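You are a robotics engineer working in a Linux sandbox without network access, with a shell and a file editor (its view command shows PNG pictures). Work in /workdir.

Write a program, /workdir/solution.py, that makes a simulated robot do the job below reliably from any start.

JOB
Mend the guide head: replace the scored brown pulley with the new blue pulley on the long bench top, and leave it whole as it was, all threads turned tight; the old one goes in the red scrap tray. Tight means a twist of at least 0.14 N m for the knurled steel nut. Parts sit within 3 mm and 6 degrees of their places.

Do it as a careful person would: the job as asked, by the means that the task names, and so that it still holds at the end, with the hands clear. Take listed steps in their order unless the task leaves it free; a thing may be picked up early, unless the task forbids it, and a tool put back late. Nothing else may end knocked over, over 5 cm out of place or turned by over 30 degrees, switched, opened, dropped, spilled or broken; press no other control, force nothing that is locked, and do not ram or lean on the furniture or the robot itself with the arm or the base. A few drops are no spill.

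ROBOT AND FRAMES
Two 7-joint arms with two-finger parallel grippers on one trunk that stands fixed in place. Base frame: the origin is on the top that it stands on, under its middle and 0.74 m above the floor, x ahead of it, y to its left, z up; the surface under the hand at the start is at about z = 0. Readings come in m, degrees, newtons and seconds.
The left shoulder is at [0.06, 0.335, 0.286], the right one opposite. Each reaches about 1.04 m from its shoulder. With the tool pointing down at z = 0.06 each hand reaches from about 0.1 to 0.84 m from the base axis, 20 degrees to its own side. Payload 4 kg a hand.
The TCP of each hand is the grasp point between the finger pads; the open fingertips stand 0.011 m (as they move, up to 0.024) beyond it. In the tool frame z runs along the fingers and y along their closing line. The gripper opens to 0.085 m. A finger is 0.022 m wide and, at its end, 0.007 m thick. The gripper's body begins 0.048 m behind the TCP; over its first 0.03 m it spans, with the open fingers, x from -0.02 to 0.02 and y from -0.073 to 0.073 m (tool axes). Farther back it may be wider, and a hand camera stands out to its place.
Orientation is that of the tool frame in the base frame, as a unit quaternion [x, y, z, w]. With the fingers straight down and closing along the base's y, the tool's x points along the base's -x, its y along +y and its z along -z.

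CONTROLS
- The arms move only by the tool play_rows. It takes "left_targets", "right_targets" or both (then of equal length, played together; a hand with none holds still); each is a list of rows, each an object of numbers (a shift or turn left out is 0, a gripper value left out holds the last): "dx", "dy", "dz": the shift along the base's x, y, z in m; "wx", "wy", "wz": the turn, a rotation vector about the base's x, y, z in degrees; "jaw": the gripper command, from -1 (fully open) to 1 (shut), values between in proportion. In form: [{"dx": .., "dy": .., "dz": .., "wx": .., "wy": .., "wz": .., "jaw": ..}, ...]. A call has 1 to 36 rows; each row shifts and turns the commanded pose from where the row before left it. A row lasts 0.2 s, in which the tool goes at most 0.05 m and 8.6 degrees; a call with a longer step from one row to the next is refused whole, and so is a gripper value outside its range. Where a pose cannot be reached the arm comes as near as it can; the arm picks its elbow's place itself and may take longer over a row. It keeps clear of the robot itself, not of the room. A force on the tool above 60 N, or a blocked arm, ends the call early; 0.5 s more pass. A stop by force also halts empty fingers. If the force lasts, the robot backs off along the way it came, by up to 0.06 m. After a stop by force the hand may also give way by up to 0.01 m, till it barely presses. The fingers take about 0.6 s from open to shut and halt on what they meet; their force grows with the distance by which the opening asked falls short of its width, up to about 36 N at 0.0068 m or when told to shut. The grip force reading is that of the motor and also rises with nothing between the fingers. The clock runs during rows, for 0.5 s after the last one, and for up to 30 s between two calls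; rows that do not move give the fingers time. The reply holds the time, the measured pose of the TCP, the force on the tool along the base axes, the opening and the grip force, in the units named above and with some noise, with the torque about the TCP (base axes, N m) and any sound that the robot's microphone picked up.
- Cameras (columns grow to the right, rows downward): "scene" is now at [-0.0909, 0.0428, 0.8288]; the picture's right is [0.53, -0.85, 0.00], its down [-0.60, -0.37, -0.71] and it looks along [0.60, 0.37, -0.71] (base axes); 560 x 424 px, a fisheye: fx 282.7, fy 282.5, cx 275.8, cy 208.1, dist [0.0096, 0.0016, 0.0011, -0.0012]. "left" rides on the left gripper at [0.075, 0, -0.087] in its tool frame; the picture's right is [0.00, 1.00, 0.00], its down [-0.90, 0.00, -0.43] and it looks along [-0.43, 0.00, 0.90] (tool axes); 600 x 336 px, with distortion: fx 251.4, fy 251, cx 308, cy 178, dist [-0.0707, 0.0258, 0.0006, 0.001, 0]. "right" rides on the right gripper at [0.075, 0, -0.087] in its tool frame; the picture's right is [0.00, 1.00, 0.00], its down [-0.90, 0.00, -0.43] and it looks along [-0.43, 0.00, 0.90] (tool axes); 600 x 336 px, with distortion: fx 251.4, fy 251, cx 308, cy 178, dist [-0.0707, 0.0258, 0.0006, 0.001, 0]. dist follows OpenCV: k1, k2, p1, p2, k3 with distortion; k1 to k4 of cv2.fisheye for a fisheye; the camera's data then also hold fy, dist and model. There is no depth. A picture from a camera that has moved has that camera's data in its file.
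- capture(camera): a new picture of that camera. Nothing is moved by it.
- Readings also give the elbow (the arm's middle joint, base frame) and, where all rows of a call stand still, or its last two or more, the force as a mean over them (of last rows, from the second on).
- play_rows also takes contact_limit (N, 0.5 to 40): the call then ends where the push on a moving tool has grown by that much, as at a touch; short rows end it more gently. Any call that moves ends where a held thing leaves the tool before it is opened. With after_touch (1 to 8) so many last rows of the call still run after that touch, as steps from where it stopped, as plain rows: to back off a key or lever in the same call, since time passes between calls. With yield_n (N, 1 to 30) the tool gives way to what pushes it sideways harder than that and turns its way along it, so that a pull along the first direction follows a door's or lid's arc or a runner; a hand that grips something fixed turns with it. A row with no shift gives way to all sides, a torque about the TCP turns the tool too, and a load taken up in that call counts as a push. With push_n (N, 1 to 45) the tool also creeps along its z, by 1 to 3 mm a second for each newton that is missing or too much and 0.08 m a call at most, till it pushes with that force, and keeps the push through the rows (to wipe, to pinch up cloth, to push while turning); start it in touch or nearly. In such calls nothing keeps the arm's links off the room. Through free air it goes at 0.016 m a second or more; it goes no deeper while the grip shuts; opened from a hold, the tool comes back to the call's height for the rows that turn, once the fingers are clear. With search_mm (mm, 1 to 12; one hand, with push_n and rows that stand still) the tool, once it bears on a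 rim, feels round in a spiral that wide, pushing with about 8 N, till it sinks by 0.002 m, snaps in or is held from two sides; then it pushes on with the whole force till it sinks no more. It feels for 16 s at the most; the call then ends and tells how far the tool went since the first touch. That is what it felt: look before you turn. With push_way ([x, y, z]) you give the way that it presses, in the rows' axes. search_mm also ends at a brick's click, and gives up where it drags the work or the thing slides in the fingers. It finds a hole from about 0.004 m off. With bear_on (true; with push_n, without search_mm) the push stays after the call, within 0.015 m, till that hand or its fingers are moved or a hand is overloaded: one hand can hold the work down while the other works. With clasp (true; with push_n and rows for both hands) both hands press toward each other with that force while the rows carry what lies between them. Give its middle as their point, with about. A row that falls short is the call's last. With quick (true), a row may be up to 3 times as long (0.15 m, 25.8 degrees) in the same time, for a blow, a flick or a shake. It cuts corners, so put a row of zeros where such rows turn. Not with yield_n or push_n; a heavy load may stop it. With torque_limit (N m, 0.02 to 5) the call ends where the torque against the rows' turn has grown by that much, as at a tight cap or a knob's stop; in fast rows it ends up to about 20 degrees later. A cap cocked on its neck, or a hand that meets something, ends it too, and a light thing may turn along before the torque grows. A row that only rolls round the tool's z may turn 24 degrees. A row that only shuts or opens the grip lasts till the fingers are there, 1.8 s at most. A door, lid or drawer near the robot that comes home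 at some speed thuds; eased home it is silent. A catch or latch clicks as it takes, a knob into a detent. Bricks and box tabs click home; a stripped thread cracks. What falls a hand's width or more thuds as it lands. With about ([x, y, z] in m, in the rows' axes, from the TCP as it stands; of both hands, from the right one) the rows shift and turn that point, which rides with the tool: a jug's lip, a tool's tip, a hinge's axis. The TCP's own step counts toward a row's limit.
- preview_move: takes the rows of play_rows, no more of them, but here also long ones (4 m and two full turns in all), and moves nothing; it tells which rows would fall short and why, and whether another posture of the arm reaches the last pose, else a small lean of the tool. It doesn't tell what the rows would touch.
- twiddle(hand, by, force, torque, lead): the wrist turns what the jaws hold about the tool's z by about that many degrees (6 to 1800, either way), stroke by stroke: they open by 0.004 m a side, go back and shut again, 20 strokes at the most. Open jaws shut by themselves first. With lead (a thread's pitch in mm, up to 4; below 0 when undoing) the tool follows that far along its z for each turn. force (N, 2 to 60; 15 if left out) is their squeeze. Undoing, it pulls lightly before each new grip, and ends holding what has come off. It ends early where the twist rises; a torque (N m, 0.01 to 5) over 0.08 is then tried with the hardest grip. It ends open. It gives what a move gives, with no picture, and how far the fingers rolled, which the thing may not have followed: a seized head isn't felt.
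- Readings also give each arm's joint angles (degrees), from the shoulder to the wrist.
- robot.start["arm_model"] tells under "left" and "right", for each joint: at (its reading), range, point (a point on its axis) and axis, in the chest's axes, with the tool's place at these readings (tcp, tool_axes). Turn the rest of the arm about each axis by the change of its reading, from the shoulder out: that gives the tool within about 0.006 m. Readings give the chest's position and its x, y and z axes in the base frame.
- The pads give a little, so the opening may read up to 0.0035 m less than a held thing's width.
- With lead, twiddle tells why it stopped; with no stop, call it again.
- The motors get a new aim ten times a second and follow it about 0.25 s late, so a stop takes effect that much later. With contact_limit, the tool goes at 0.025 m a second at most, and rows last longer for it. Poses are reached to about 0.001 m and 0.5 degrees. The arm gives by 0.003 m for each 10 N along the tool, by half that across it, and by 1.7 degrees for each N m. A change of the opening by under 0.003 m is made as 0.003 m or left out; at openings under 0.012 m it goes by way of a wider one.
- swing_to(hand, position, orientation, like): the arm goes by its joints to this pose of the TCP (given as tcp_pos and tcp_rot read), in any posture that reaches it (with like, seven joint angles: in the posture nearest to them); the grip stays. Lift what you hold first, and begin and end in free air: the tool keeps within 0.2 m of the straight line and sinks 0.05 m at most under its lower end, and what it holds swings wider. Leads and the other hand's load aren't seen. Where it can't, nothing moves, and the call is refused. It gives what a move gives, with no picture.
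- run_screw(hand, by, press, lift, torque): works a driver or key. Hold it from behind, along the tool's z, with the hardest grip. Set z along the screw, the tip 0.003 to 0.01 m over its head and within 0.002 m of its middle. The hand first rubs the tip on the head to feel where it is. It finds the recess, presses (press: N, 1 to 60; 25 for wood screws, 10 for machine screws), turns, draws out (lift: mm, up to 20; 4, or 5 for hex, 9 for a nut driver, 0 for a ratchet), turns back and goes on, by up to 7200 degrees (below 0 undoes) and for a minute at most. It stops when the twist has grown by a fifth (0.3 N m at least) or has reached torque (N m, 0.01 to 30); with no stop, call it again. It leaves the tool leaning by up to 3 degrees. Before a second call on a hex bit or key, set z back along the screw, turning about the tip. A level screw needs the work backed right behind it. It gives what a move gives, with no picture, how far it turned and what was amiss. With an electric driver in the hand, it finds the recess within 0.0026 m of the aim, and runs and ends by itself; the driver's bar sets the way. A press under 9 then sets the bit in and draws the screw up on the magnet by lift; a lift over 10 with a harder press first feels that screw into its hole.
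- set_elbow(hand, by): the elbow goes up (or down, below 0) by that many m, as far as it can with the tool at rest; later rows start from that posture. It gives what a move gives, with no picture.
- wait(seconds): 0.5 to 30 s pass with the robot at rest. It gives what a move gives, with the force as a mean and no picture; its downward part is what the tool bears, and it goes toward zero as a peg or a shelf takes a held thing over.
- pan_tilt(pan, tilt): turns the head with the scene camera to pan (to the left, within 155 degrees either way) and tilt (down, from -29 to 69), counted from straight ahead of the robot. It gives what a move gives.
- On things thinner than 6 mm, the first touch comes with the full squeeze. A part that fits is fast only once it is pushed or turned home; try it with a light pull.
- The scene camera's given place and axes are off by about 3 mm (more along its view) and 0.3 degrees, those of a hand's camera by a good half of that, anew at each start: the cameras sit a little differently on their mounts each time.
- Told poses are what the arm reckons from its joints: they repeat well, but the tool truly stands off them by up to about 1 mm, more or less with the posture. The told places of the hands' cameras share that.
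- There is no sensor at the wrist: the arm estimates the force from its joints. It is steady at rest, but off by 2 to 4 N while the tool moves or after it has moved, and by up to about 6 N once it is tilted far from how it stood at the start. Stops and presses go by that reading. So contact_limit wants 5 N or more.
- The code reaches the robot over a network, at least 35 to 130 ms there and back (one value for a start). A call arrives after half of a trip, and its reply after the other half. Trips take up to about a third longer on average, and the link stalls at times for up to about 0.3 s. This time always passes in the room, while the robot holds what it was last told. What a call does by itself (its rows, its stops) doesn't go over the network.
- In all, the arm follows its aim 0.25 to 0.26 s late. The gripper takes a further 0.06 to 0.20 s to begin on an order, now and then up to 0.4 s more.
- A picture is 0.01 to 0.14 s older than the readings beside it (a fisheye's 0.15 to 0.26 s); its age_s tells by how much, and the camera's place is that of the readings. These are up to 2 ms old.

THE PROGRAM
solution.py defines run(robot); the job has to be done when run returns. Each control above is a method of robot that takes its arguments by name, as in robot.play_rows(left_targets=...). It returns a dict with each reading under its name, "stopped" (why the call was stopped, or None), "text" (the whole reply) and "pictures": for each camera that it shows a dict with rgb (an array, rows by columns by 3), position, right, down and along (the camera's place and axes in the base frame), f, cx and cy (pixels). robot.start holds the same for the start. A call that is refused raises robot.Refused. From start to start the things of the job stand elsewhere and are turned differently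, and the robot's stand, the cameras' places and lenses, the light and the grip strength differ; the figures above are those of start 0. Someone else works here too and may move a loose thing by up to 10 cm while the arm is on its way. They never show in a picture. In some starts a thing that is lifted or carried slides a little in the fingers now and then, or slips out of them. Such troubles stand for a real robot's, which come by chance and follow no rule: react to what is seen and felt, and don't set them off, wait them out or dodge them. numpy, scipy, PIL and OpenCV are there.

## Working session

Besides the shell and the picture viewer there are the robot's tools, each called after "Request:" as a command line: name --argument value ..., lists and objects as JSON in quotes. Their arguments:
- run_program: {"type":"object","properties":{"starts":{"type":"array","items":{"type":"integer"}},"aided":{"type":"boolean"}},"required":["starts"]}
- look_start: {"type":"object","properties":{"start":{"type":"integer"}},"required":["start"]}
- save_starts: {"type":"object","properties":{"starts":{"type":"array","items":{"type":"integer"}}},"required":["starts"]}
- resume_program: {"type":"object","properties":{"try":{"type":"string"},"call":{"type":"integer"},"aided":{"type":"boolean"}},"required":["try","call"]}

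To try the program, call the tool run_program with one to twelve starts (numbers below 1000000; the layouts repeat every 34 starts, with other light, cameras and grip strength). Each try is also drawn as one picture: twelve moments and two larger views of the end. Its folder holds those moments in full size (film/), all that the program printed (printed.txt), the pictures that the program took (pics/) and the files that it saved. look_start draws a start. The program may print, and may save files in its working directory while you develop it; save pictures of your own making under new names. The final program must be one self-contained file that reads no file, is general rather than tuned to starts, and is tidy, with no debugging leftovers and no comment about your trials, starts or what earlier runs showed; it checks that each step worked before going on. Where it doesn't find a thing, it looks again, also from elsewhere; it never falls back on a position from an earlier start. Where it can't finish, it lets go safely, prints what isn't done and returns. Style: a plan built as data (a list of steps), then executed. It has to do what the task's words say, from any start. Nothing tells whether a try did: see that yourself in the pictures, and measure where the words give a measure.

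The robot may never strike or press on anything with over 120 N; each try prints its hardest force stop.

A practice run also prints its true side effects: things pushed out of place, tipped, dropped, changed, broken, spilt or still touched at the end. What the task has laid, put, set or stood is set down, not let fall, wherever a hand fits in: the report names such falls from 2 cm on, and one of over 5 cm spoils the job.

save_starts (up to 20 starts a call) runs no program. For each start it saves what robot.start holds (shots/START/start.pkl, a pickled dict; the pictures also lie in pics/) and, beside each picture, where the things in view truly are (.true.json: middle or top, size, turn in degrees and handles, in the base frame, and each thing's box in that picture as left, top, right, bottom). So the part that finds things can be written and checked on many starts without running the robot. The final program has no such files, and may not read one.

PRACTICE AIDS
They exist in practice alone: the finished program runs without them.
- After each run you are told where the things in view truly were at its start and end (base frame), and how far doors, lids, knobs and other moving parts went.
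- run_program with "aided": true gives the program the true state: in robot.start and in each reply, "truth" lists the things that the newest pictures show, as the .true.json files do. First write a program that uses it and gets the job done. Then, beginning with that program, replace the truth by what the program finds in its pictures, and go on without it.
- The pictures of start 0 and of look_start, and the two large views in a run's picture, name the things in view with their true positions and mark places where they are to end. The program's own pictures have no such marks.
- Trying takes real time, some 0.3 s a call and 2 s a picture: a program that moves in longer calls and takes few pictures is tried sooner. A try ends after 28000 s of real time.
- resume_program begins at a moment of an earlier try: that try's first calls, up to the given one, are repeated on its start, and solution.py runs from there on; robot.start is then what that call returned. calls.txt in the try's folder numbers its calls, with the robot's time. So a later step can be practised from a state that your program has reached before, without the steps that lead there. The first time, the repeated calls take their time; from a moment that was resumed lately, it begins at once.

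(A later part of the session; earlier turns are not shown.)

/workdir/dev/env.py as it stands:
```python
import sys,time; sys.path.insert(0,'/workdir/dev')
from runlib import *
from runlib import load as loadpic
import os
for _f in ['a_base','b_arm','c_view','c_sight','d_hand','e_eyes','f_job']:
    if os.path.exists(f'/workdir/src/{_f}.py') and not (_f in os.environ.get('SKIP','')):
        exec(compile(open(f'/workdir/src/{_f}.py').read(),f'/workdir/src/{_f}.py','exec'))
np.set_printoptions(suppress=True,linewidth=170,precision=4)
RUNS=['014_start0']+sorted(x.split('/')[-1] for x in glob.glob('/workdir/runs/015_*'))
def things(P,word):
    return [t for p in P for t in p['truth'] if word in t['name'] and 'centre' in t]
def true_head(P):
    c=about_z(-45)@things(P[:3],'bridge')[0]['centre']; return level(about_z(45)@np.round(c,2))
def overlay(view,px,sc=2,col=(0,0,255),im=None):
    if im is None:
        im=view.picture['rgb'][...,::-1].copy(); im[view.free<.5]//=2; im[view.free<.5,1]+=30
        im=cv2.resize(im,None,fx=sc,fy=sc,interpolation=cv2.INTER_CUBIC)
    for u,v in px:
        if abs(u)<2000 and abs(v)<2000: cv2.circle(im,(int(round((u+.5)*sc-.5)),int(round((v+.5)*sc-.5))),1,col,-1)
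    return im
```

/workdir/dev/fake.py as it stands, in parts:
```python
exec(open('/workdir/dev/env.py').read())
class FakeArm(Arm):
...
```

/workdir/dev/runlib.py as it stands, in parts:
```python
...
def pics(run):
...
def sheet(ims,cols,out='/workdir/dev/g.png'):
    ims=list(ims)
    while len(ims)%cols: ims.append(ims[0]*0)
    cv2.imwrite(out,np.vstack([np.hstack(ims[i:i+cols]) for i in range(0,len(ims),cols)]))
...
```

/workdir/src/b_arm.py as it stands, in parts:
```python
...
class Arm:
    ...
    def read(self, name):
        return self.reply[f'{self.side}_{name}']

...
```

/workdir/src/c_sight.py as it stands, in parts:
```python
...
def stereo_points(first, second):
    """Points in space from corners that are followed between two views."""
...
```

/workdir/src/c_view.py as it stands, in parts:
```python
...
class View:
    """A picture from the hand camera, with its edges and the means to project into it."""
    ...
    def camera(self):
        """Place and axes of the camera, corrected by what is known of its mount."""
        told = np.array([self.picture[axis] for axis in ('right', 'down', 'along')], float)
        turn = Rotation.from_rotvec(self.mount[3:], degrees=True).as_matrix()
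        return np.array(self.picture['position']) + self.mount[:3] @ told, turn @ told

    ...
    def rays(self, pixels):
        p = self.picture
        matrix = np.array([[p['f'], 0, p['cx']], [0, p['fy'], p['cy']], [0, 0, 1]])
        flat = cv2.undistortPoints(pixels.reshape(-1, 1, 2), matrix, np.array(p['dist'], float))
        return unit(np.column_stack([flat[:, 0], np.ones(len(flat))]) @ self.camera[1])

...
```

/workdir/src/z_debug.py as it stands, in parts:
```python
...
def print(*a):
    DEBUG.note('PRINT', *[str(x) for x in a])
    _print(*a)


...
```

```bash
cd /workdir; grep -vE '^   [0-9]+ t' runs/016_start12/log.txt | cut -c1-200 | head -230
```

```text
STEP clear_right_arm None
STEP survey new pulley
   PIC 4 survey/survey_head/look_from
   PIC 7 survey/survey_head/look_from
 V find_head  -> [0.3308, 0.3465, 0.0] 44.9075 cpu2.0
   PIC 10 survey/survey_leaflet/look_from
   PIC 13 survey/survey_leaflet/look_from
 V find_leaflet  -> S[0.5943, 0.2015, 0.0] L0.460 yaw-138.3 cpu0.1
   PIC 16 survey/calibrate/look_from
   PIC 19 survey/calibrate/look_from
   PIC 22 survey/calibrate/look_from
   PIC 25 survey/calibrate/look_from
   PIC 28 survey/calibrate/look_from
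   PIC 31 survey/calibrate/look_from
 V measure_head  -> [0.3317, 0.3463, 0.0] 45.0128 cpu0.2
 V find_leaflet  -> S[0.592, 0.2062, 0.0] L0.460 yaw-138.0 cpu0.0
 V find_tray  -> S[0.5432, 0.5038, 0.0] L0.130 yaw45.0 cpu0.5
   PIC 34 survey/search/look_round
   PIC 37 survey/search/look_round
   PIC 40 survey/search/look_round
 V identify <new pulley lost None t0> -> R[0.3313, 0.3463, 0.039] axis[0.0, 0.0, 1.0] share0.65 ev36.8 cpu5.8
 E search <new pulley loose [0.3313, 0.3463, 0.039] t0> -> None cpu7.1
  TRUE new pulley err mm [45.3, 46.3, 0.0] tilt 0 est 0
STEP take_off cap
 H reach_for <cap fitted [0.3317, 0.3463, 0.0765] t0> -> G([0.3317, 0.3463, 0.096] y-135 l0) w0.018 rest0 tilt0.0 True cpu0.0
 H close_on <cap fitted [0.3317, 0.3463, 0.0765] t0> G([0.3317, 0.3463, 0.096] y-135 l0) w0.018 rest0 tilt0.0 True -> None cpu0.0
 H approach  -> ([0.3033, 0.4312, 0.027] y-45 l0) cpu0.3
 H lower_to ([0.3033, 0.4312, 0.027] y-45 l0) -> -0.0004 cpu0.0
STEP unscrew far nut
 J stroke_for <far nut fitted [0.3783, 0.393, 0.078] t0> -> G([0.3783, 0.393, 0.098] y-200 l0) w0.024 rest0 tilt0.0 True 140.0 cpu0.1
 H reach_for <far nut fitted [0.3783, 0.393, 0.078] t0> -> G([0.3783, 0.393, 0.098] y-200 l0) w0.024 rest0 tilt0.0 True cpu0.0
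 H close_on <far nut fitted [0.3783, 0.393, 0.078] t0> G([0.3783, 0.393, 0.098] y-200 l0) w0.024 rest0 tilt0.0 True -> None cpu0.0
 H approach  -> ([0.3458, 0.5019, 0.029] y-135 l0) cpu0.3
 H lower_to ([0.3458, 0.5019, 0.029] y-135 l0) -> -0.0001 cpu0.0
STEP unscrew near nut
 J stroke_for <near nut fitted [0.285, 0.2997, 0.078] t0> -> G([0.285, 0.2997, 0.098] y-200 l0) w0.024 rest0 tilt0.0 True 140.0 cpu0.0
 H reach_for <near nut fitted [0.285, 0.2997, 0.078] t0> -> G([0.285, 0.2997, 0.098] y-200 l0) w0.024 rest0 tilt0.0 True cpu0.0
 H close_on <near nut fitted [0.285, 0.2997, 0.078] t0> G([0.285, 0.2997, 0.098] y-200 l0) w0.024 rest0 tilt0.0 True -> None cpu0.0
 H approach  -> ([0.2751, 0.1766, 0.029] y-135 l0) cpu0.3
 H lower_to ([0.2751, 0.1766, 0.029] y-135 l0) -> -0.001 cpu0.0
STEP take_off bridge
 H reach_for <bridge fitted [0.3317, 0.3463, 0.0645] t0> -> G([0.3317, 0.3463, 0.0855] y-135 l0) w0.024 rest0 tilt0.0 True cpu0.0
 H close_on <bridge fitted [0.3317, 0.3463, 0.0645] t0> G([0.3317, 0.3463, 0.0855] y-135 l0) w0.024 rest0 tilt0.0 True -> None cpu0.0
 H approach  -> ([0.3316, 0.5726, 0.0255] y-180 l0) cpu0.9
 H lower_to ([0.3316, 0.5726, 0.0255] y-180 l0) -> -0.0003 cpu0.0
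STEP take_off spacer
 H reach_for <spacer fitted [0.3317, 0.3463, 0.054] t0> -> G([0.3317, 0.3463, 0.0735] y-135 l0) w0.018 rest0 tilt0.0 True cpu0.0
 H close_on <spacer fitted [0.3317, 0.3463, 0.054] t0> G([0.3317, 0.3463, 0.0735] y-135 l0) w0.018 rest0 tilt0.0 True -> None cpu0.0
 H approach  -> ([0.4024, 0.3039, 0.0255] y-180 l0) cpu0.1
 H lower_to ([0.4024, 0.3039, 0.0255] y-180 l0) -> 0.0 cpu0.0
STEP scrap old pulley
 H reach_for <old pulley fitted [0.3317, 0.3463, 0.039] t0> -> G([0.3317, 0.3463, 0.054] y-120 l0) w0.050 rest0 tilt0.0 True cpu0.1
 H close_on <old pulley fitted [0.3317, 0.3463, 0.039] t0> G([0.3317, 0.3463, 0.054] y-120 l0) w0.050 rest0 tilt0.0 True -> None cpu0.0
 H approach  -> ([0.5432, 0.5038, 0.028] y-75 l0) cpu0.0
   PIC 168 _run_code/<module>/scrap
 V find_tray  -> S[0.5462, 0.5008, 0.0] L0.130 yaw45.0 cpu0.5
 H lower_to ([0.5432, 0.5038, 0.028] y-75 l0) -> -0.0001 cpu0.0
STEP fit new pulley
 H reach_for <new pulley loose [0.3313, 0.3463, 0.039] t0> -> G([0.3313, 0.3463, 0.054] y-135 l0) w0.050 rest0 tilt0.0 True cpu0.0
   PIC 174 pick_up/fetch/check
 E check <new pulley loose [0.3313, 0.3463, 0.039] t0> -> False cpu0.0
  TRUE new pulley err mm [45.3, 46.3, 0.0] tilt 0 est 0
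PRINT the new pulley is not where it was
   PIC 178 fetch/search/look_round
   PIC 181 fetch/search/look_round
   PIC 184 fetch/search/look_round
   PIC 187 fetch/search/look_round
   PIC 190 fetch/search/look_round
   PIC 193 fetch/search/look_round
 V identify <new pulley lost [0.3313, 0.3463, 0.039] t0> -> R[0.2839, 0.2999, 0.0416] axis[0.13, -0.15, 0.98] share0.54 ev77.4 cpu6.0
   PIC 196 fetch/search/look_round
   PIC 199 fetch/search/look_round
   PIC 202 fetch/search/look_round
 V identify <new pulley lost [0.3313, 0.3463, 0.039] t0> -> R[0.3788, 0.3914, 0.0389] axis[-0.01, -0.09, 1.0] share0.39 ev56.6 cpu4.3
   PIC 205 fetch/search/look_round
   PIC 208 fetch/search/look_round
   PIC 211 fetch/search/look_round
 V identify <new pulley lost [0.3313, 0.3463, 0.039] t0> -> R[0.3753, 0.3935, 0.0374] axis[0.25, -0.05, 0.97] share0.70 ev41.8 cpu4.3
 E search <new pulley loose [0.3753, 0.3935, 0.0374] t15> -> None cpu16.3
  TRUE new pulley err mm [-3.7, 0.5, -1.6] tilt 0 est 15
 H reach_for <new pulley loose [0.3753, 0.3935, 0.0374] t15> -> G([0.3788, 0.3927, 0.0485] y-193 l-15) w0.050 rest-0 tilt0.0 False cpu0.1
   PIC 214 pick_up/fetch/check
 E check <new pulley loose [0.3753, 0.3935, 0.0374] t15> -> False cpu0.0
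  TRUE new pulley err mm [-3.7, 0.5, -1.6] tilt 0 est 15
PRINT the new pulley is not where it was
   PIC 218 fetch/search/look_round
   PIC 221 fetch/search/look_round
   PIC 224 fetch/search/look_round
   PIC 227 fetch/search/look_round
   PIC 230 fetch/search/look_round
   PIC 233 fetch/search/look_round
 V identify <new pulley lost [0.3753, 0.3935, 0.0374] t15> -> R[0.3319, 0.3456, 0.039] axis[0.0, 0.0, 1.0] share0.12 ev-71.6 cpu4.2
   PIC 236 fetch/search/look_round
   PIC 239 fetch/search/look_round
   PIC 242 fetch/search/look_round
 V identify <new pulley lost [0.3753, 0.3935, 0.0374] t15> -> R[0.3776, 0.3869, 0.0384] axis[-0.06, 0.33, 0.94] share0.29 ev21.5 cpu3.9
   PIC 245 fetch/search/look_round
   PIC 248 fetch/search/look_round
   PIC 251 fetch/search/look_round
 V identify <new pulley lost [0.3753, 0.3935, 0.0374] t15> -> R[0.282, 0.2968, 0.0504] axis[0.29, 0.51, 0.81] share0.42 ev33.7 cpu4.3
   PIC 254 fetch/search/look_round
   PIC 257 fetch/search/look_round
   PIC 260 fetch/search/look_round
   PIC 263 fetch/search/look_round
   PIC 266 fetch/search/look_round
   PIC 269 fetch/search/look_round
 V identify <new pulley lost [0.3753, 0.3935, 0.0374] t15> -> R[0.379, 0.3953, 0.04] axis[0.17, -0.17, 0.97] share0.41 ev41.9 cpu4.0
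   PIC 272 fetch/search/look_round
   PIC 275 fetch/search/look_round
   PIC 278 fetch/search/look_round
 V identify <new pulley lost [0.3753, 0.3935, 0.0374] t15> -> R[0.3313, 0.3469, 0.039] axis[0.0, 0.0, 1.0] share0.14 ev-67.9 cpu4.2
   PIC 281 fetch/search/look_round
   PIC 284 fetch/search/look_round
   PIC 287 fetch/search/look_round
 V identify <new pulley lost [0.3753, 0.3935, 0.0374] t15> -> R[0.3333, 0.3448, 0.039] axis[0.0, 0.0, 1.0] share0.09 ev-77.2 cpu4.1
   PIC 290 fetch/search/look_round
   PIC 293 fetch/search/look_round
   PIC 296 fetch/search/look_round
   PIC 299 fetch/search/look_round
   PIC 302 fetch/search/look_round
   PIC 305 fetch/search/look_round
 V identify <new pulley lost [0.3753, 0.3935, 0.0374] t15> -> R[0.2599, 0.0853, 0.009] axis[0.0, 0.0, 1.0] share0.84 ev148.6 cpu4.0
 E search <new pulley loose [0.2599, 0.0853, 0.009] t0> -> None cpu32.3
  TRUE new pulley err mm [-1.1, 0.3, 0.0] tilt 0 est 0
 H reach_for <new pulley loose [0.2599, 0.0853, 0.009] t0> -> G([0.2599, 0.0853, 0.024] y-135 l0) w0.050 rest0 tilt0.0 True cpu0.0
   PIC 308 pick_up/fetch/check
 E check <new pulley loose [0.2599, 0.0851, 0.009] t0> -> True cpu0.0
  TRUE new pulley err mm [-1.1, 0.1, 0.0] tilt 0 est 0
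TROUBLE close_on the fingers did not find the new pulley
PRINT the fingers did not find the new pulley
   PIC 315 fetch/search/look_round
   PIC 318 fetch/search/look_round
   PIC 321 fetch/search/look_round
   PIC 324 fetch/search/look_round
   PIC 328 fetch/search/look_round
   PIC 331 fetch/search/look_round
 V identify <new pulley lost [0.2599, 0.0851, 0.009] t0> -> R[0.3293, 0.042, 0.0249] axis[-0.99, -0.1, 0.0] share0.21 ev-13.4 cpu4.1
   PIC 334 fetch/search/look_round
   PIC 337 fetch/search/look_round
   PIC 340 fetch/search/look_round
 V identify <new pulley lost [0.2599, 0.0851, 0.009] t0> -> R[0.2877, 0.262, 0.0249] axis[0.37, -0.93, 0.0] share0.32 ev-3.0 cpu3.6
   PIC 343 fetch/search/look_round
   PIC 346 fetch/search/look_round
   PIC 349 fetch/search/look_round
 V identify <new pulley lost [0.2599, 0.0851, 0.009] t0> -> None cpu3.1
   PIC 352 fetch/search/look_round
   PIC 355 fetch/search/look_round
   PIC 358 fetch/search/look_round
   PIC 361 fetch/search/look_round
   PIC 364 fetch/search/look_round
   PIC 367 fetch/search/look_round
 V identify <new pulley lost [0.2599, 0.0851, 0.009] t0> -> R[0.2845, 0.2995, 0.0388] axis[-0.02, 0.02, 1.0] share0.56 ev88.8 cpu5.7
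   PIC 370 fetch/search/look_round
   PIC 373 fetch/search/look_round
   PIC 376 fetch/search/look_round
 V identify <new pulley lost [0.2599, 0.0851, 0.009] t0> -> R[0.3789, 0.3919, 0.0388] axis[0.03, 0.08, 1.0] share0.58 ev71.9 cpu4.8
   PIC 379 fetch/search/look_round
   PIC 382 fetch/search/look_round
   PIC 385 fetch/search/look_round
 V identify <new pulley lost [0.2599, 0.0851, 0.009] t0> -> R[0.376, 0.3936, 0.0371] axis[0.21, -0.08, 0.97] share0.64 ev41.5 cpu4.1
 E search <new pulley loose [0.376, 0.3936, 0.0371] t13> -> None cpu28.8
  TRUE new pulley err mm [-3.0, 0.6, -1.9] tilt 0 est 13
 H reach_for <new pulley loose [0.376, 0.3936, 0.0371] t13> -> G([0.3737, 0.3942, 0.0482] y-195 l-15) w0.050 rest-2 tilt0.0 False cpu0.4
   PIC 388 pick_up/fetch/check
 E check <new pulley loose [0.376, 0.3936, 0.0371] t13> -> False cpu0.0
  TRUE new pulley err mm [-3.0, 0.6, -1.9] tilt 0 est 13
PRINT the new pulley is not where it was
   PIC 392 fetch/search/look_round
   PIC 395 fetch/search/look_round
   PIC 398 fetch/search/look_round
   PIC 401 fetch/search/look_round
   PIC 404 fetch/search/look_round
   PIC 407 fetch/search/look_round
 V identify <new pulley lost [0.376, 0.3936, 0.0371] t13> -> R[0.2838, 0.2964, 0.0509] axis[0.06, 0.6, 0.8] share0.35 ev26.5 cpu4.1
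   PIC 410 fetch/search/look_round
   PIC 413 fetch/search/look_round
   PIC 416 fetch/search/look_round
 V identify <new pulley lost [0.376, 0.3936, 0.0371] t13> -> R[0.3753, 0.3985, 0.0382] axis[0.32, -0.27, 0.91] share0.31 ev27.0 cpu3.9
   PIC 419 fetch/search/look_round
   PIC 422 fetch/search/look_round
   PIC 425 fetch/search/look_round
 V identify <new pulley lost [0.376, 0.3936, 0.0371] t13> -> R[0.3843, 0.3935, 0.038] axis[-0.31, 0.06, 0.95] share0.29 ev15.7 cpu4.0
   PIC 428 fetch/search/look_round
   PIC 431 fetch/search/look_round
   PIC 434 fetch/search/look_round
   PIC 437 fetch/search/look_round
   PIC 440 fetch/search/look_round
   PIC 443 fetch/search/look_round
 V identify <new pulley lost [0.376, 0.3936, 0.0371] t13> -> R[0.3226, 0.0384, 0.0104] axis[-0.04, 0.23, 0.97] share0.41 ev103.6 cpu5.0
   PIC 446 fetch/search/look_round
   PIC 449 fetch/search/look_round
   PIC 452 fetch/search/look_round
 V identify <new pulley lost [0.376, 0.3936, 0.0371] t13> -> R[0.2862, 0.3029, 0.0436] axis[-0.03, -0.26, 0.96] share0.41 ev46.4 cpu4.9
   PIC 455 fetch/search/look_round
   PIC 458 fetch/search/look_round
   PIC 461 fetch/search/look_round
 V identify <new pulley lost [0.376, 0.3936, 0.0371] t13> -> R[0.287, 0.301, 0.0509] axis[-0.25, -0.53, 0.81] share0.38 ev24.3 cpu5.3
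   PIC 464 fetch/search/look_round
   PIC 467 fetch/search/look_round
   PIC 470 fetch/search/look_round
   PIC 473 fetch/search/look_round
   PIC 476 fetch/search/look_round
   PIC 479 fetch/search/look_round
 V identify <new pulley lost [0.376, 0.3936, 0.0371] t13> -> None cpu4.8
   PIC 482 fetch/search/look_round
   PIC 485 fetch/search/look_round
   PIC 488 fetch/search/look_round
 V identify <new pulley lost [0.376, 0.3936, 0.0371] t13> -> R[0.2829, 0.2997, 0.0384] axis[-0.06, -0.02, 1.0] share0.34 ev44.6 cpu5.1
   PIC 491 fetch/search/look_round
   PIC 494 fetch/search/look_round
   PIC 497 fetch/search/look_round
 V identify <new pulley lost [0.376, 0.3936, 0.0371] t13> -> R[0.3804, 0.3966, 0.0504] axis[-0.31, -0.54, 0.78] share0.41 ev33.0 cpu5.5
   PIC 500 fetch/search/look_round
   PIC 503 fetch/search/look_round
   504 preview left hand would fall short: row 4, 5, 6, 7, 8, 9, 10, 11, 12, 13 (row 4: joint 1 at its end (1 is at the shoulder); short by 0.014 m and 6.0 degrees; another posture of the arm reaches 
   505 preview left hand would fall short: row 3, 4, 5, 6, 7, 8, 9, 10, 11, 13 (row 3: joint 1 at its end (1 is at the shoulder); short by 0.011 m and 4.0 degrees; another posture of the arm reaches t
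   506 preview left hand would fall short: row 6, 7, 8, 9, 10, 11, 12, 13 (row 6: joint 1 at its end (1 is at the shoulder); short by 0.007 m and 3.0 degrees; another posture of the arm reaches the la
   507 preview left hand would fall short: row 4, 5, 6, 7, 8, 9, 10, 11, 12, 13 (row 4: joint 1 at its end (1 is at the shoulder); short by 0.014 m and 6.0 degrees; another posture of the arm reaches 
   508 preview left hand would fall short: row 5, 6, 7, 8, 9, 10, 11, 12, 13, 14 (row 5: joint 1 at its end (1 is at the shoulder); short by 0.016 m and 6.0 degrees; another posture of the arm reaches
   509 preview left hand would fall short: row 3, 4, 5, 6, 7, 8 (row 3: joint 1 at its end (1 is at the shoulder); short by 0.027 m and 8.0 degrees; another posture of the arm reaches the last pose)
   510 preview left hand would fall short: row 7, 8, 9, 10, 11, 12, 13, 14, 15, 16, 17 (row 7: joint 1 at its end (1 is at the shoulder); short by 0.017 m and 8.0 degrees; another posture of the arm r
   511 preview left hand would fall short: row 4, 5, 6, 7, 8, 10, 12 (row 4: joint 1 at its end (1 is at the shoulder); short by 0.009 m and 4.0 degrees; another posture of the arm reaches the last po
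   512 preview left hand would fall short: row 11, 12, 13, 14, 15, 16, 17 (row 11: joint 1 at its end (1 is at the shoulder); short by 0.005 m and 4.0 degrees; another posture of the arm reaches the l
   513 preview left hand would fall short: row 7, 8, 9, 10, 11, 12, 13, 14, 15, 16, 17 (row 7: joint 1 at its end (1 is at the shoulder); short by 0.017 m and 8.0 degrees; another posture of the arm r
   514 preview left hand would fall short: row 7, 8, 9, 10, 12, 13, 14, 16 (row 7: joint 1 at its end (1 is at the shoulder); short by 0.009 m and 3.0 degrees; another posture of the arm reaches the l
   515 preview left hand would fall short: row 3, 4, 5, 6, 7, 8, 9 (row 3: joint 1 at its end (1 is at the shoulder); short by 0.01 m and 4.0 degrees; another posture of the arm reaches the last pose)
   PIC 518 fetch/search/look_round
   PIC 521 fetch/search/look_round
   PIC 524 fetch/search/look_round
   PIC 527 fetch/search/look_round
```

```bash
cd /workdir; grep -v preview runs/016_start12/log.txt | tail -42 | cut -c1-260; grep -E '^   (3[12][0-9]|33[0-1]) ' runs/016_start12/log.txt | cut -c1-200; python3 - <<'EOF'
exec(open('/workdir/dev/env.py').read())
P=pics('016_start12'); ims=[]
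for p in P:
    if p['n'] in (4,10,315,318,321,324,328,331,437,440,443,34):
        im=cv2.imread(p['file']+'.png'); im=cv2.resize(im,(500,280)); cv2.putText(im,str(p['n']),(3,14),0,.5,(0,255,255),1); ims.append(im)
sheet(ims,3)
EOF
```

```text
   544 t983.8 n18 [0.3851, 0.4186, 0.1262] y75.2 l-0.1 F [0.2, 2.6, 1.3] Tz 0.09 w 0.0851 0.0 j7 150.7 el 0.6659  
   PIC 545 fetch/search/look_round
 V identify <new pulley lost [0.376, 0.3936, 0.0371] t13> -> R[0.3756, 0.3898, 0.0505] axis[0.31, 0.51, 0.8] share0.36 ev37.6 cpu6.4
   547 t993.8 n14 [0.1951, 0.375, 0.2563] y75.2 l-0.1 F [1.6, 2.3, 1.7] Tz 0.14 w 0.0851 0.0 j7 98.5 el 0.666  
   PIC 548 fetch/search/look_round
   550 t998.0 n18 [0.303, 0.4825, 0.2566] y-164.9 l-0.1 F [-0.4, 1.0, 1.7] Tz 0.11 w 0.0851 0.0 j7 27.2 el 0.7049  
   PIC 551 fetch/search/look_round
   553 t1002.3 n18 [0.1567, 0.5205, 0.2569] y-45.0 l-0.1 F [0.7, 1.9, 0.7] Tz 0.1 w 0.0851 0.1 j7 -102.9 el 0.674  
   PIC 554 fetch/search/look_round
   556 t1007.1 n15 [0.2686, 0.3171, 0.1383] y-45.0 l0.1 F [-0.5, 3.0, 1.0] Tz 0.09 w 0.0851 0.0 j7 -123.2 el 0.7041  
   PIC 557 fetch/search/look_round
   559 t1011.4 n18 [0.2711, 0.3164, 0.1381] y-165.1 l-0.1 F [0.2, 1.5, -0.5] Tz 0.12 w 0.0851 0.1 j7 -3.5 el 0.704  
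   PIC 560 fetch/search/look_round
   562 t1015.6 n18 [0.2695, 0.3134, 0.138] y74.8 l0.2 F [-0.6, 2.4, 1.0] Tz 0.09 w 0.0851 0.1 j7 115.0 el 0.704  
   PIC 563 fetch/search/look_round
 V identify <new pulley lost [0.376, 0.3936, 0.0371] t13> -> R[0.2847, 0.2969, 0.0505] axis[-0.02, 0.59, 0.8] share0.37 ev38.9 cpu5.9
   565 t1023.9 n8 [0.3587, 0.4039, 0.1379] y74.9 l-0.1 F [1.3, 0.5, 1.1] Tz 0.01 w 0.0851 0.0 j7 146.0 el 0.68  
   PIC 566 fetch/search/look_round
   568 t1028.2 n18 [0.3609, 0.4055, 0.1382] y-164.7 l0.1 F [0.1, 1.7, 1.7] Tz 0.02 w 0.0851 0.1 j7 52.1 el 0.6199  
   PIC 569 fetch/search/look_round
   571 t1032.5 n18 [0.3584, 0.4072, 0.1382] y-45.0 l-0.2 F [0.6, -0.1, 0.0] Tz 0.11 w 0.0851 0.0 j7 -47.0 el 0.493  
   PIC 572 fetch/search/look_round
 V identify <new pulley lost [0.376, 0.3936, 0.0371] t13> -> R[0.334, 0.3462, 0.039] axis[0.0, 0.0, 1.0] share0.12 ev-56.8 cpu5.9
   574 t1042.4 n16 [0.2454, 0.3041, 0.0874] y-135.0 l-15.0 F [-0.5, 1.1, 1.5] Tz 0.08 w 0.0851 0.2 j7 31.5 el 0.5899  
   PIC 575 fetch/search/look_round
   577 t1048.3 n26 [0.2434, 0.3007, 0.0878] y44.8 l15.3 F [0.3, 1.0, 0.8] Tz 0.17 w 0.0851 0.1 j7 175.1 el 0.6789  
   PIC 578 fetch/search/look_round
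   580 t1052.8 n19 [0.2513, 0.2833, 0.0871] y-195.1 l-15.4 F [0.7, 0.8, 1.7] Tz 0.14 w 0.0851 0.0 j7 51.9 el 0.6171  
   PIC 581 fetch/search/look_round
 V identify <new pulley lost [0.376, 0.3936, 0.0371] t13> -> R[0.2481, 0.3012, 0.0249] axis[0.93, -0.38, 0.0] share0.39 ev2.5 cpu4.4
   583 t1063.3 n25 [0.4165, -0.0304, 0.2563] y-195.1 l-0.0 F [0.1, 0.8, 0.1] Tz 0.15 w 0.0851 0.0 j7 5.5 el 0.5741  
   PIC 584 fetch/search/look_round
   592 t1068.7 n22 [0.2467, -0.03, 0.2569] y15.2 l0.4 F [2.6, 0.4, 0.5] Tz 0.11 w 0.0851 0.1 j7 121.8 el 0.6769  
   PIC 593 fetch/search/look_round
   601 t1076.7 n35 [0.3708, 0.1386, 0.2251] y-105.2 l-15.0 F [0.5, 0.1, 0.4] Tz 0.04 w 0.0851 0.1 j7 -35.7 el 0.559  
   PIC 602 fetch/search/look_round
   632 t1092.1 n35 [0.4435, -0.3813, 0.2773] y-102.1 l-41.9 F [-0.1, 1.6, 1.2] Tz 0.02 w 0.0851 0.1 j7 -101.4 el 0.546  ['the left forearm leant on something, up to 5 N', 'stops so far: 1, the hardest at 80 N', 'stopped in row 32 (left hand): the force on the 
TROUBLE search the arm did not get through (stopped in row 32 (left hand): the force on the tool passed its limit at 80 N (the readings are from after the stop); the commanded pose is now the measured one)
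PRINT the arm did not get through (stopped in row 32 (left hand): the force on the tool passed its limit at 80 N (the readings are from after the stop); the commanded pose is now the measured one)
PRINT row 2 steps farther than a row can; nothing moved
STEP stand_clear None
PRINT Not done: fit the new pulley; fit the spacer; fit the bridge; tighten the near nut; tighten the far nut; press the cap home
   310 t608.1 n8 [0.2599, 0.085, 0.0242] y-135.1 l-0.0 F [-0.1, 0.2, 1.3] Tz 0.0 w 0.0645 0.1 j7 -20.6 el 0.5301 {'contact_limit': 8} 
   311 t609.4 n1 [0.2602, 0.0849, 0.0241] y-135.1 l-0.1 F [-0.5, 0.3, 0.4] Tz 0.04 w 0.0 19.8 j7 -21.2 el 0.5291  
   312 t611.4 n6 [0.2601, 0.0846, 0.095] y-135.0 l-0.3 F [0.6, 1.1, -0.7] Tz -0.04 w 0.0141 0.0 j7 -31.8 el 0.5739  
   314 t615.0 n11 [0.3217, 0.1477, 0.2559] y-135.0 l0.0 F [0.5, 0.9, -0.5] Tz 0.04 w 0.0851 0.2 j7 -37.9 el 0.6461  
   317 t619.2 n18 [0.2822, 0.0001, 0.2567] y-255.0 l0.2 F [1.9, 2.1, -0.4] Tz 0.04 w 0.0851 0.1 j7 42.5 el 0.6731  
   320 t622.9 n15 [0.176, 0.0626, 0.2563] y14.9 l0.0 F [0.2, 0.1, 2.2] Tz 0.07 w 0.0851 0.1 j7 105.8 el 0.706  
   323 t627.1 n14 [0.3177, 0.0423, 0.0896] y14.9 l0.1 F [-0.5, 1.2, 1.1] Tz 0.02 w 0.0851 0.0 j7 148.0 el 0.6372  
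   326 t635.0 n36 [0.3206, 0.0449, 0.1648] y-104.7 l0.0 F [-0.5, 1.9, 0.5] Tz 0.04 w 0.0851 0.1 j7 -61.0 el 0.5018  
   327 t636.2 n3 [0.3206, 0.045, 0.0895] y-104.7 l-0.0 F [0.1, 1.8, 0.9] Tz 0.17 w 0.0851 0.0 j7 -56.6 el 0.4611  
   330 t641.9 n25 [0.3254, 0.0221, 0.0876] y-255.0 l-15.0 F [0.9, 1.6, 1.8] Tz 0.26 w 0.0851 0.1 j7 55.4 el 0.5559  
```

View /workdir/dev/g.png

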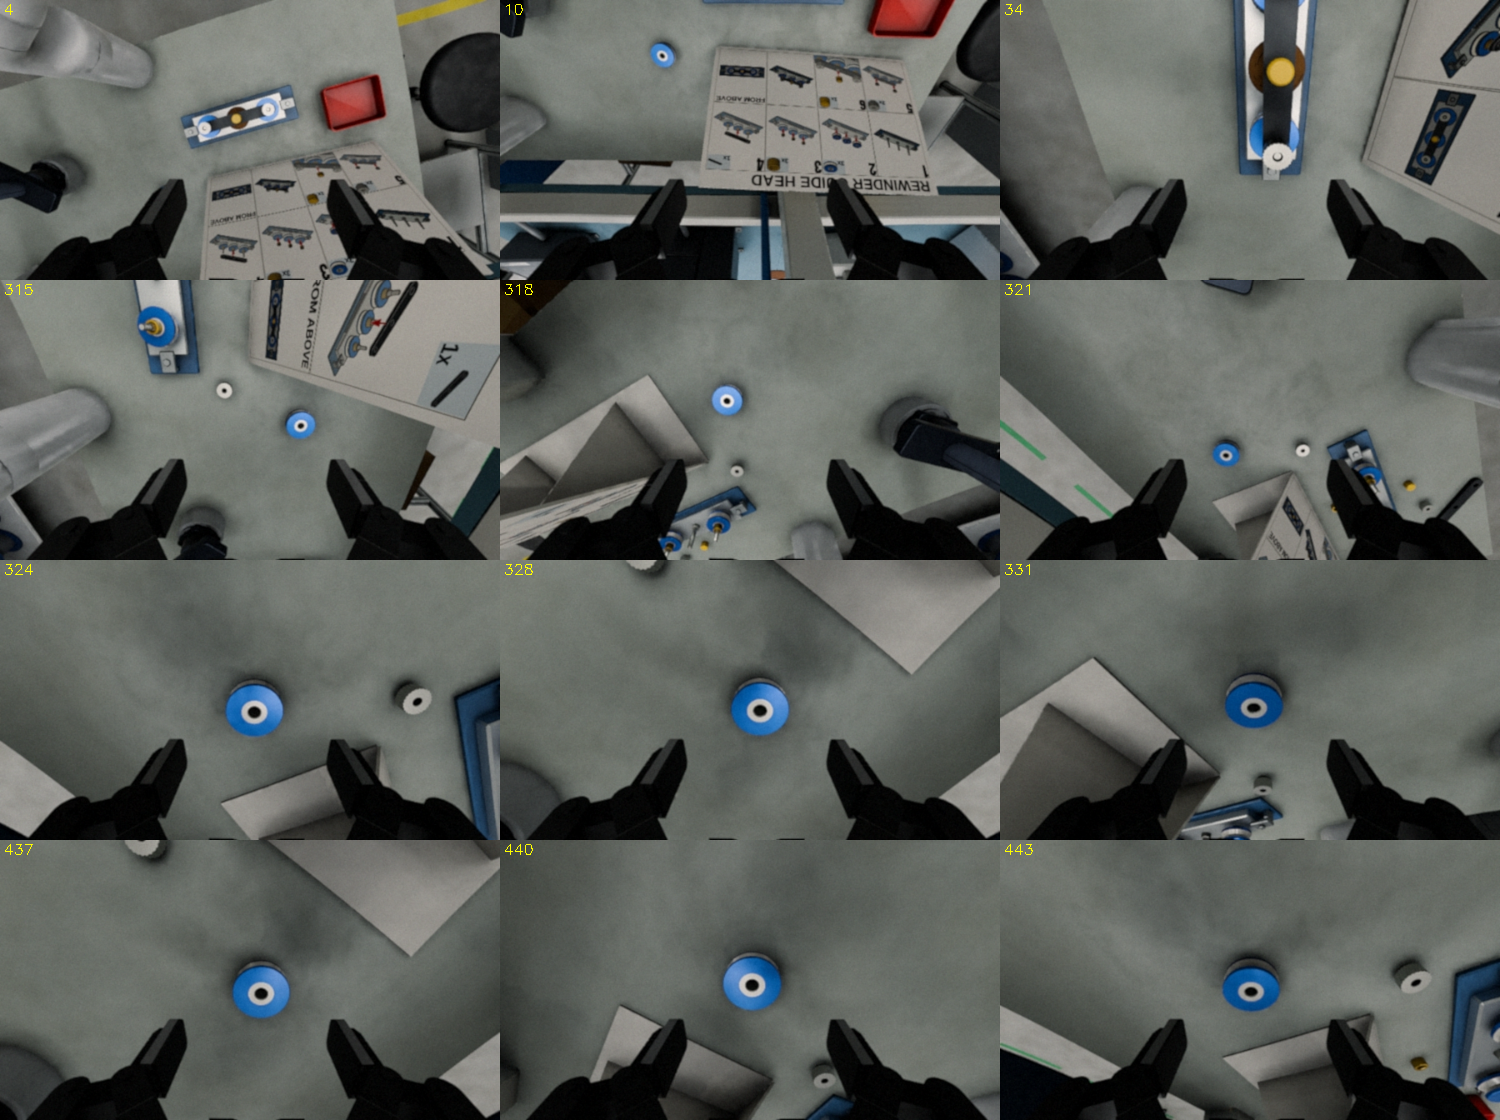

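```bash
cd /workdir; python3 - <<'EOF'
exec(open('/workdir/dev/env.py').read())
P=pics('016_start12'); S=P[-1]['state']['_']
V={p['n']:View(loadpic(p['file']),.085,S['mount']) for p in P if p['n'] in(4,7,10,13)}
for pair in ((10,13),(4,7)):
    pts=stereo_points(V[pair[0]],V[pair[1]]); q=(pts-S['centre'])@S['axes']
    q=q[(q[:,2]>-0.03)&(q[:,1]<-0.3)]
    print(q[np.argsort(-q[:,1])][:25].round(2).tolist())
v=V[10]; r=v.rays(np.array([[100.,191.],[200,190]])); p=v.camera[0]-r*v.camera[0][2]/r[:,2:]; print((p-S['centre'])@S['axes'])
v=V[4]; r=v.rays(np.array([[180.,50.],[400,3],[485,60],[505,200]])); p=v.camera[0]-r*v.camera[0][2]/r[:,2:]; print((p-S['centre'])@S['axes'])
im=cv2.imread('runs/016_start12/film.png'); print(im.shape)
ims=[cv2.imread(f'shots/{n}/pics/000_scene.png') for n in (12,10,21,5,2,27)]
sheet(ims,3)
EOF
```

```text
[[0.04, -0.37, 0.2], [0.37, -0.4, 0.14], [0.38, -0.4, 0.12], [0.09, -0.4, 0.15], [0.11, -0.4, 0.29], [0.03, -0.4, 0.15], [0.04, -0.4, 0.15], [0.12, -0.41, 0.26], [0.11, -0.41, 0.27], [0.11, -0.41, 0.25], [0.02, -0.41, 0.14], [-0.02, -0.45, 0.15], [-0.02, -0.46, 0.21], [0.02, -0.46, 0.23], [-0.02, -0.46, 0.23], [0.0, -0.46, 0.21], [-0.05, -0.46, 0.2], [0.03, -0.46, 0.21], [0.0, -0.47, 0.22], [0.16, -0.47, 0.06], [0.03, -0.48, 0.11], [-0.18, -0.52, 0.06], [-0.8, -0.64, 0.14], [-0.11, -0.69, 0.11], [-0.1, -0.7, 0.11]]
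[]
[[-0.6038 -0.4611  0.    ]
 [-0.3177 -0.4545  0.    ]]
[[-0.1474  0.2256  0.    ]
 [ 0.2773  0.1893  0.    ]
 [ 0.4161  0.0461  0.    ]
 [ 0.4122 -0.2466  0.    ]]
(1000, 1280, 3)
```

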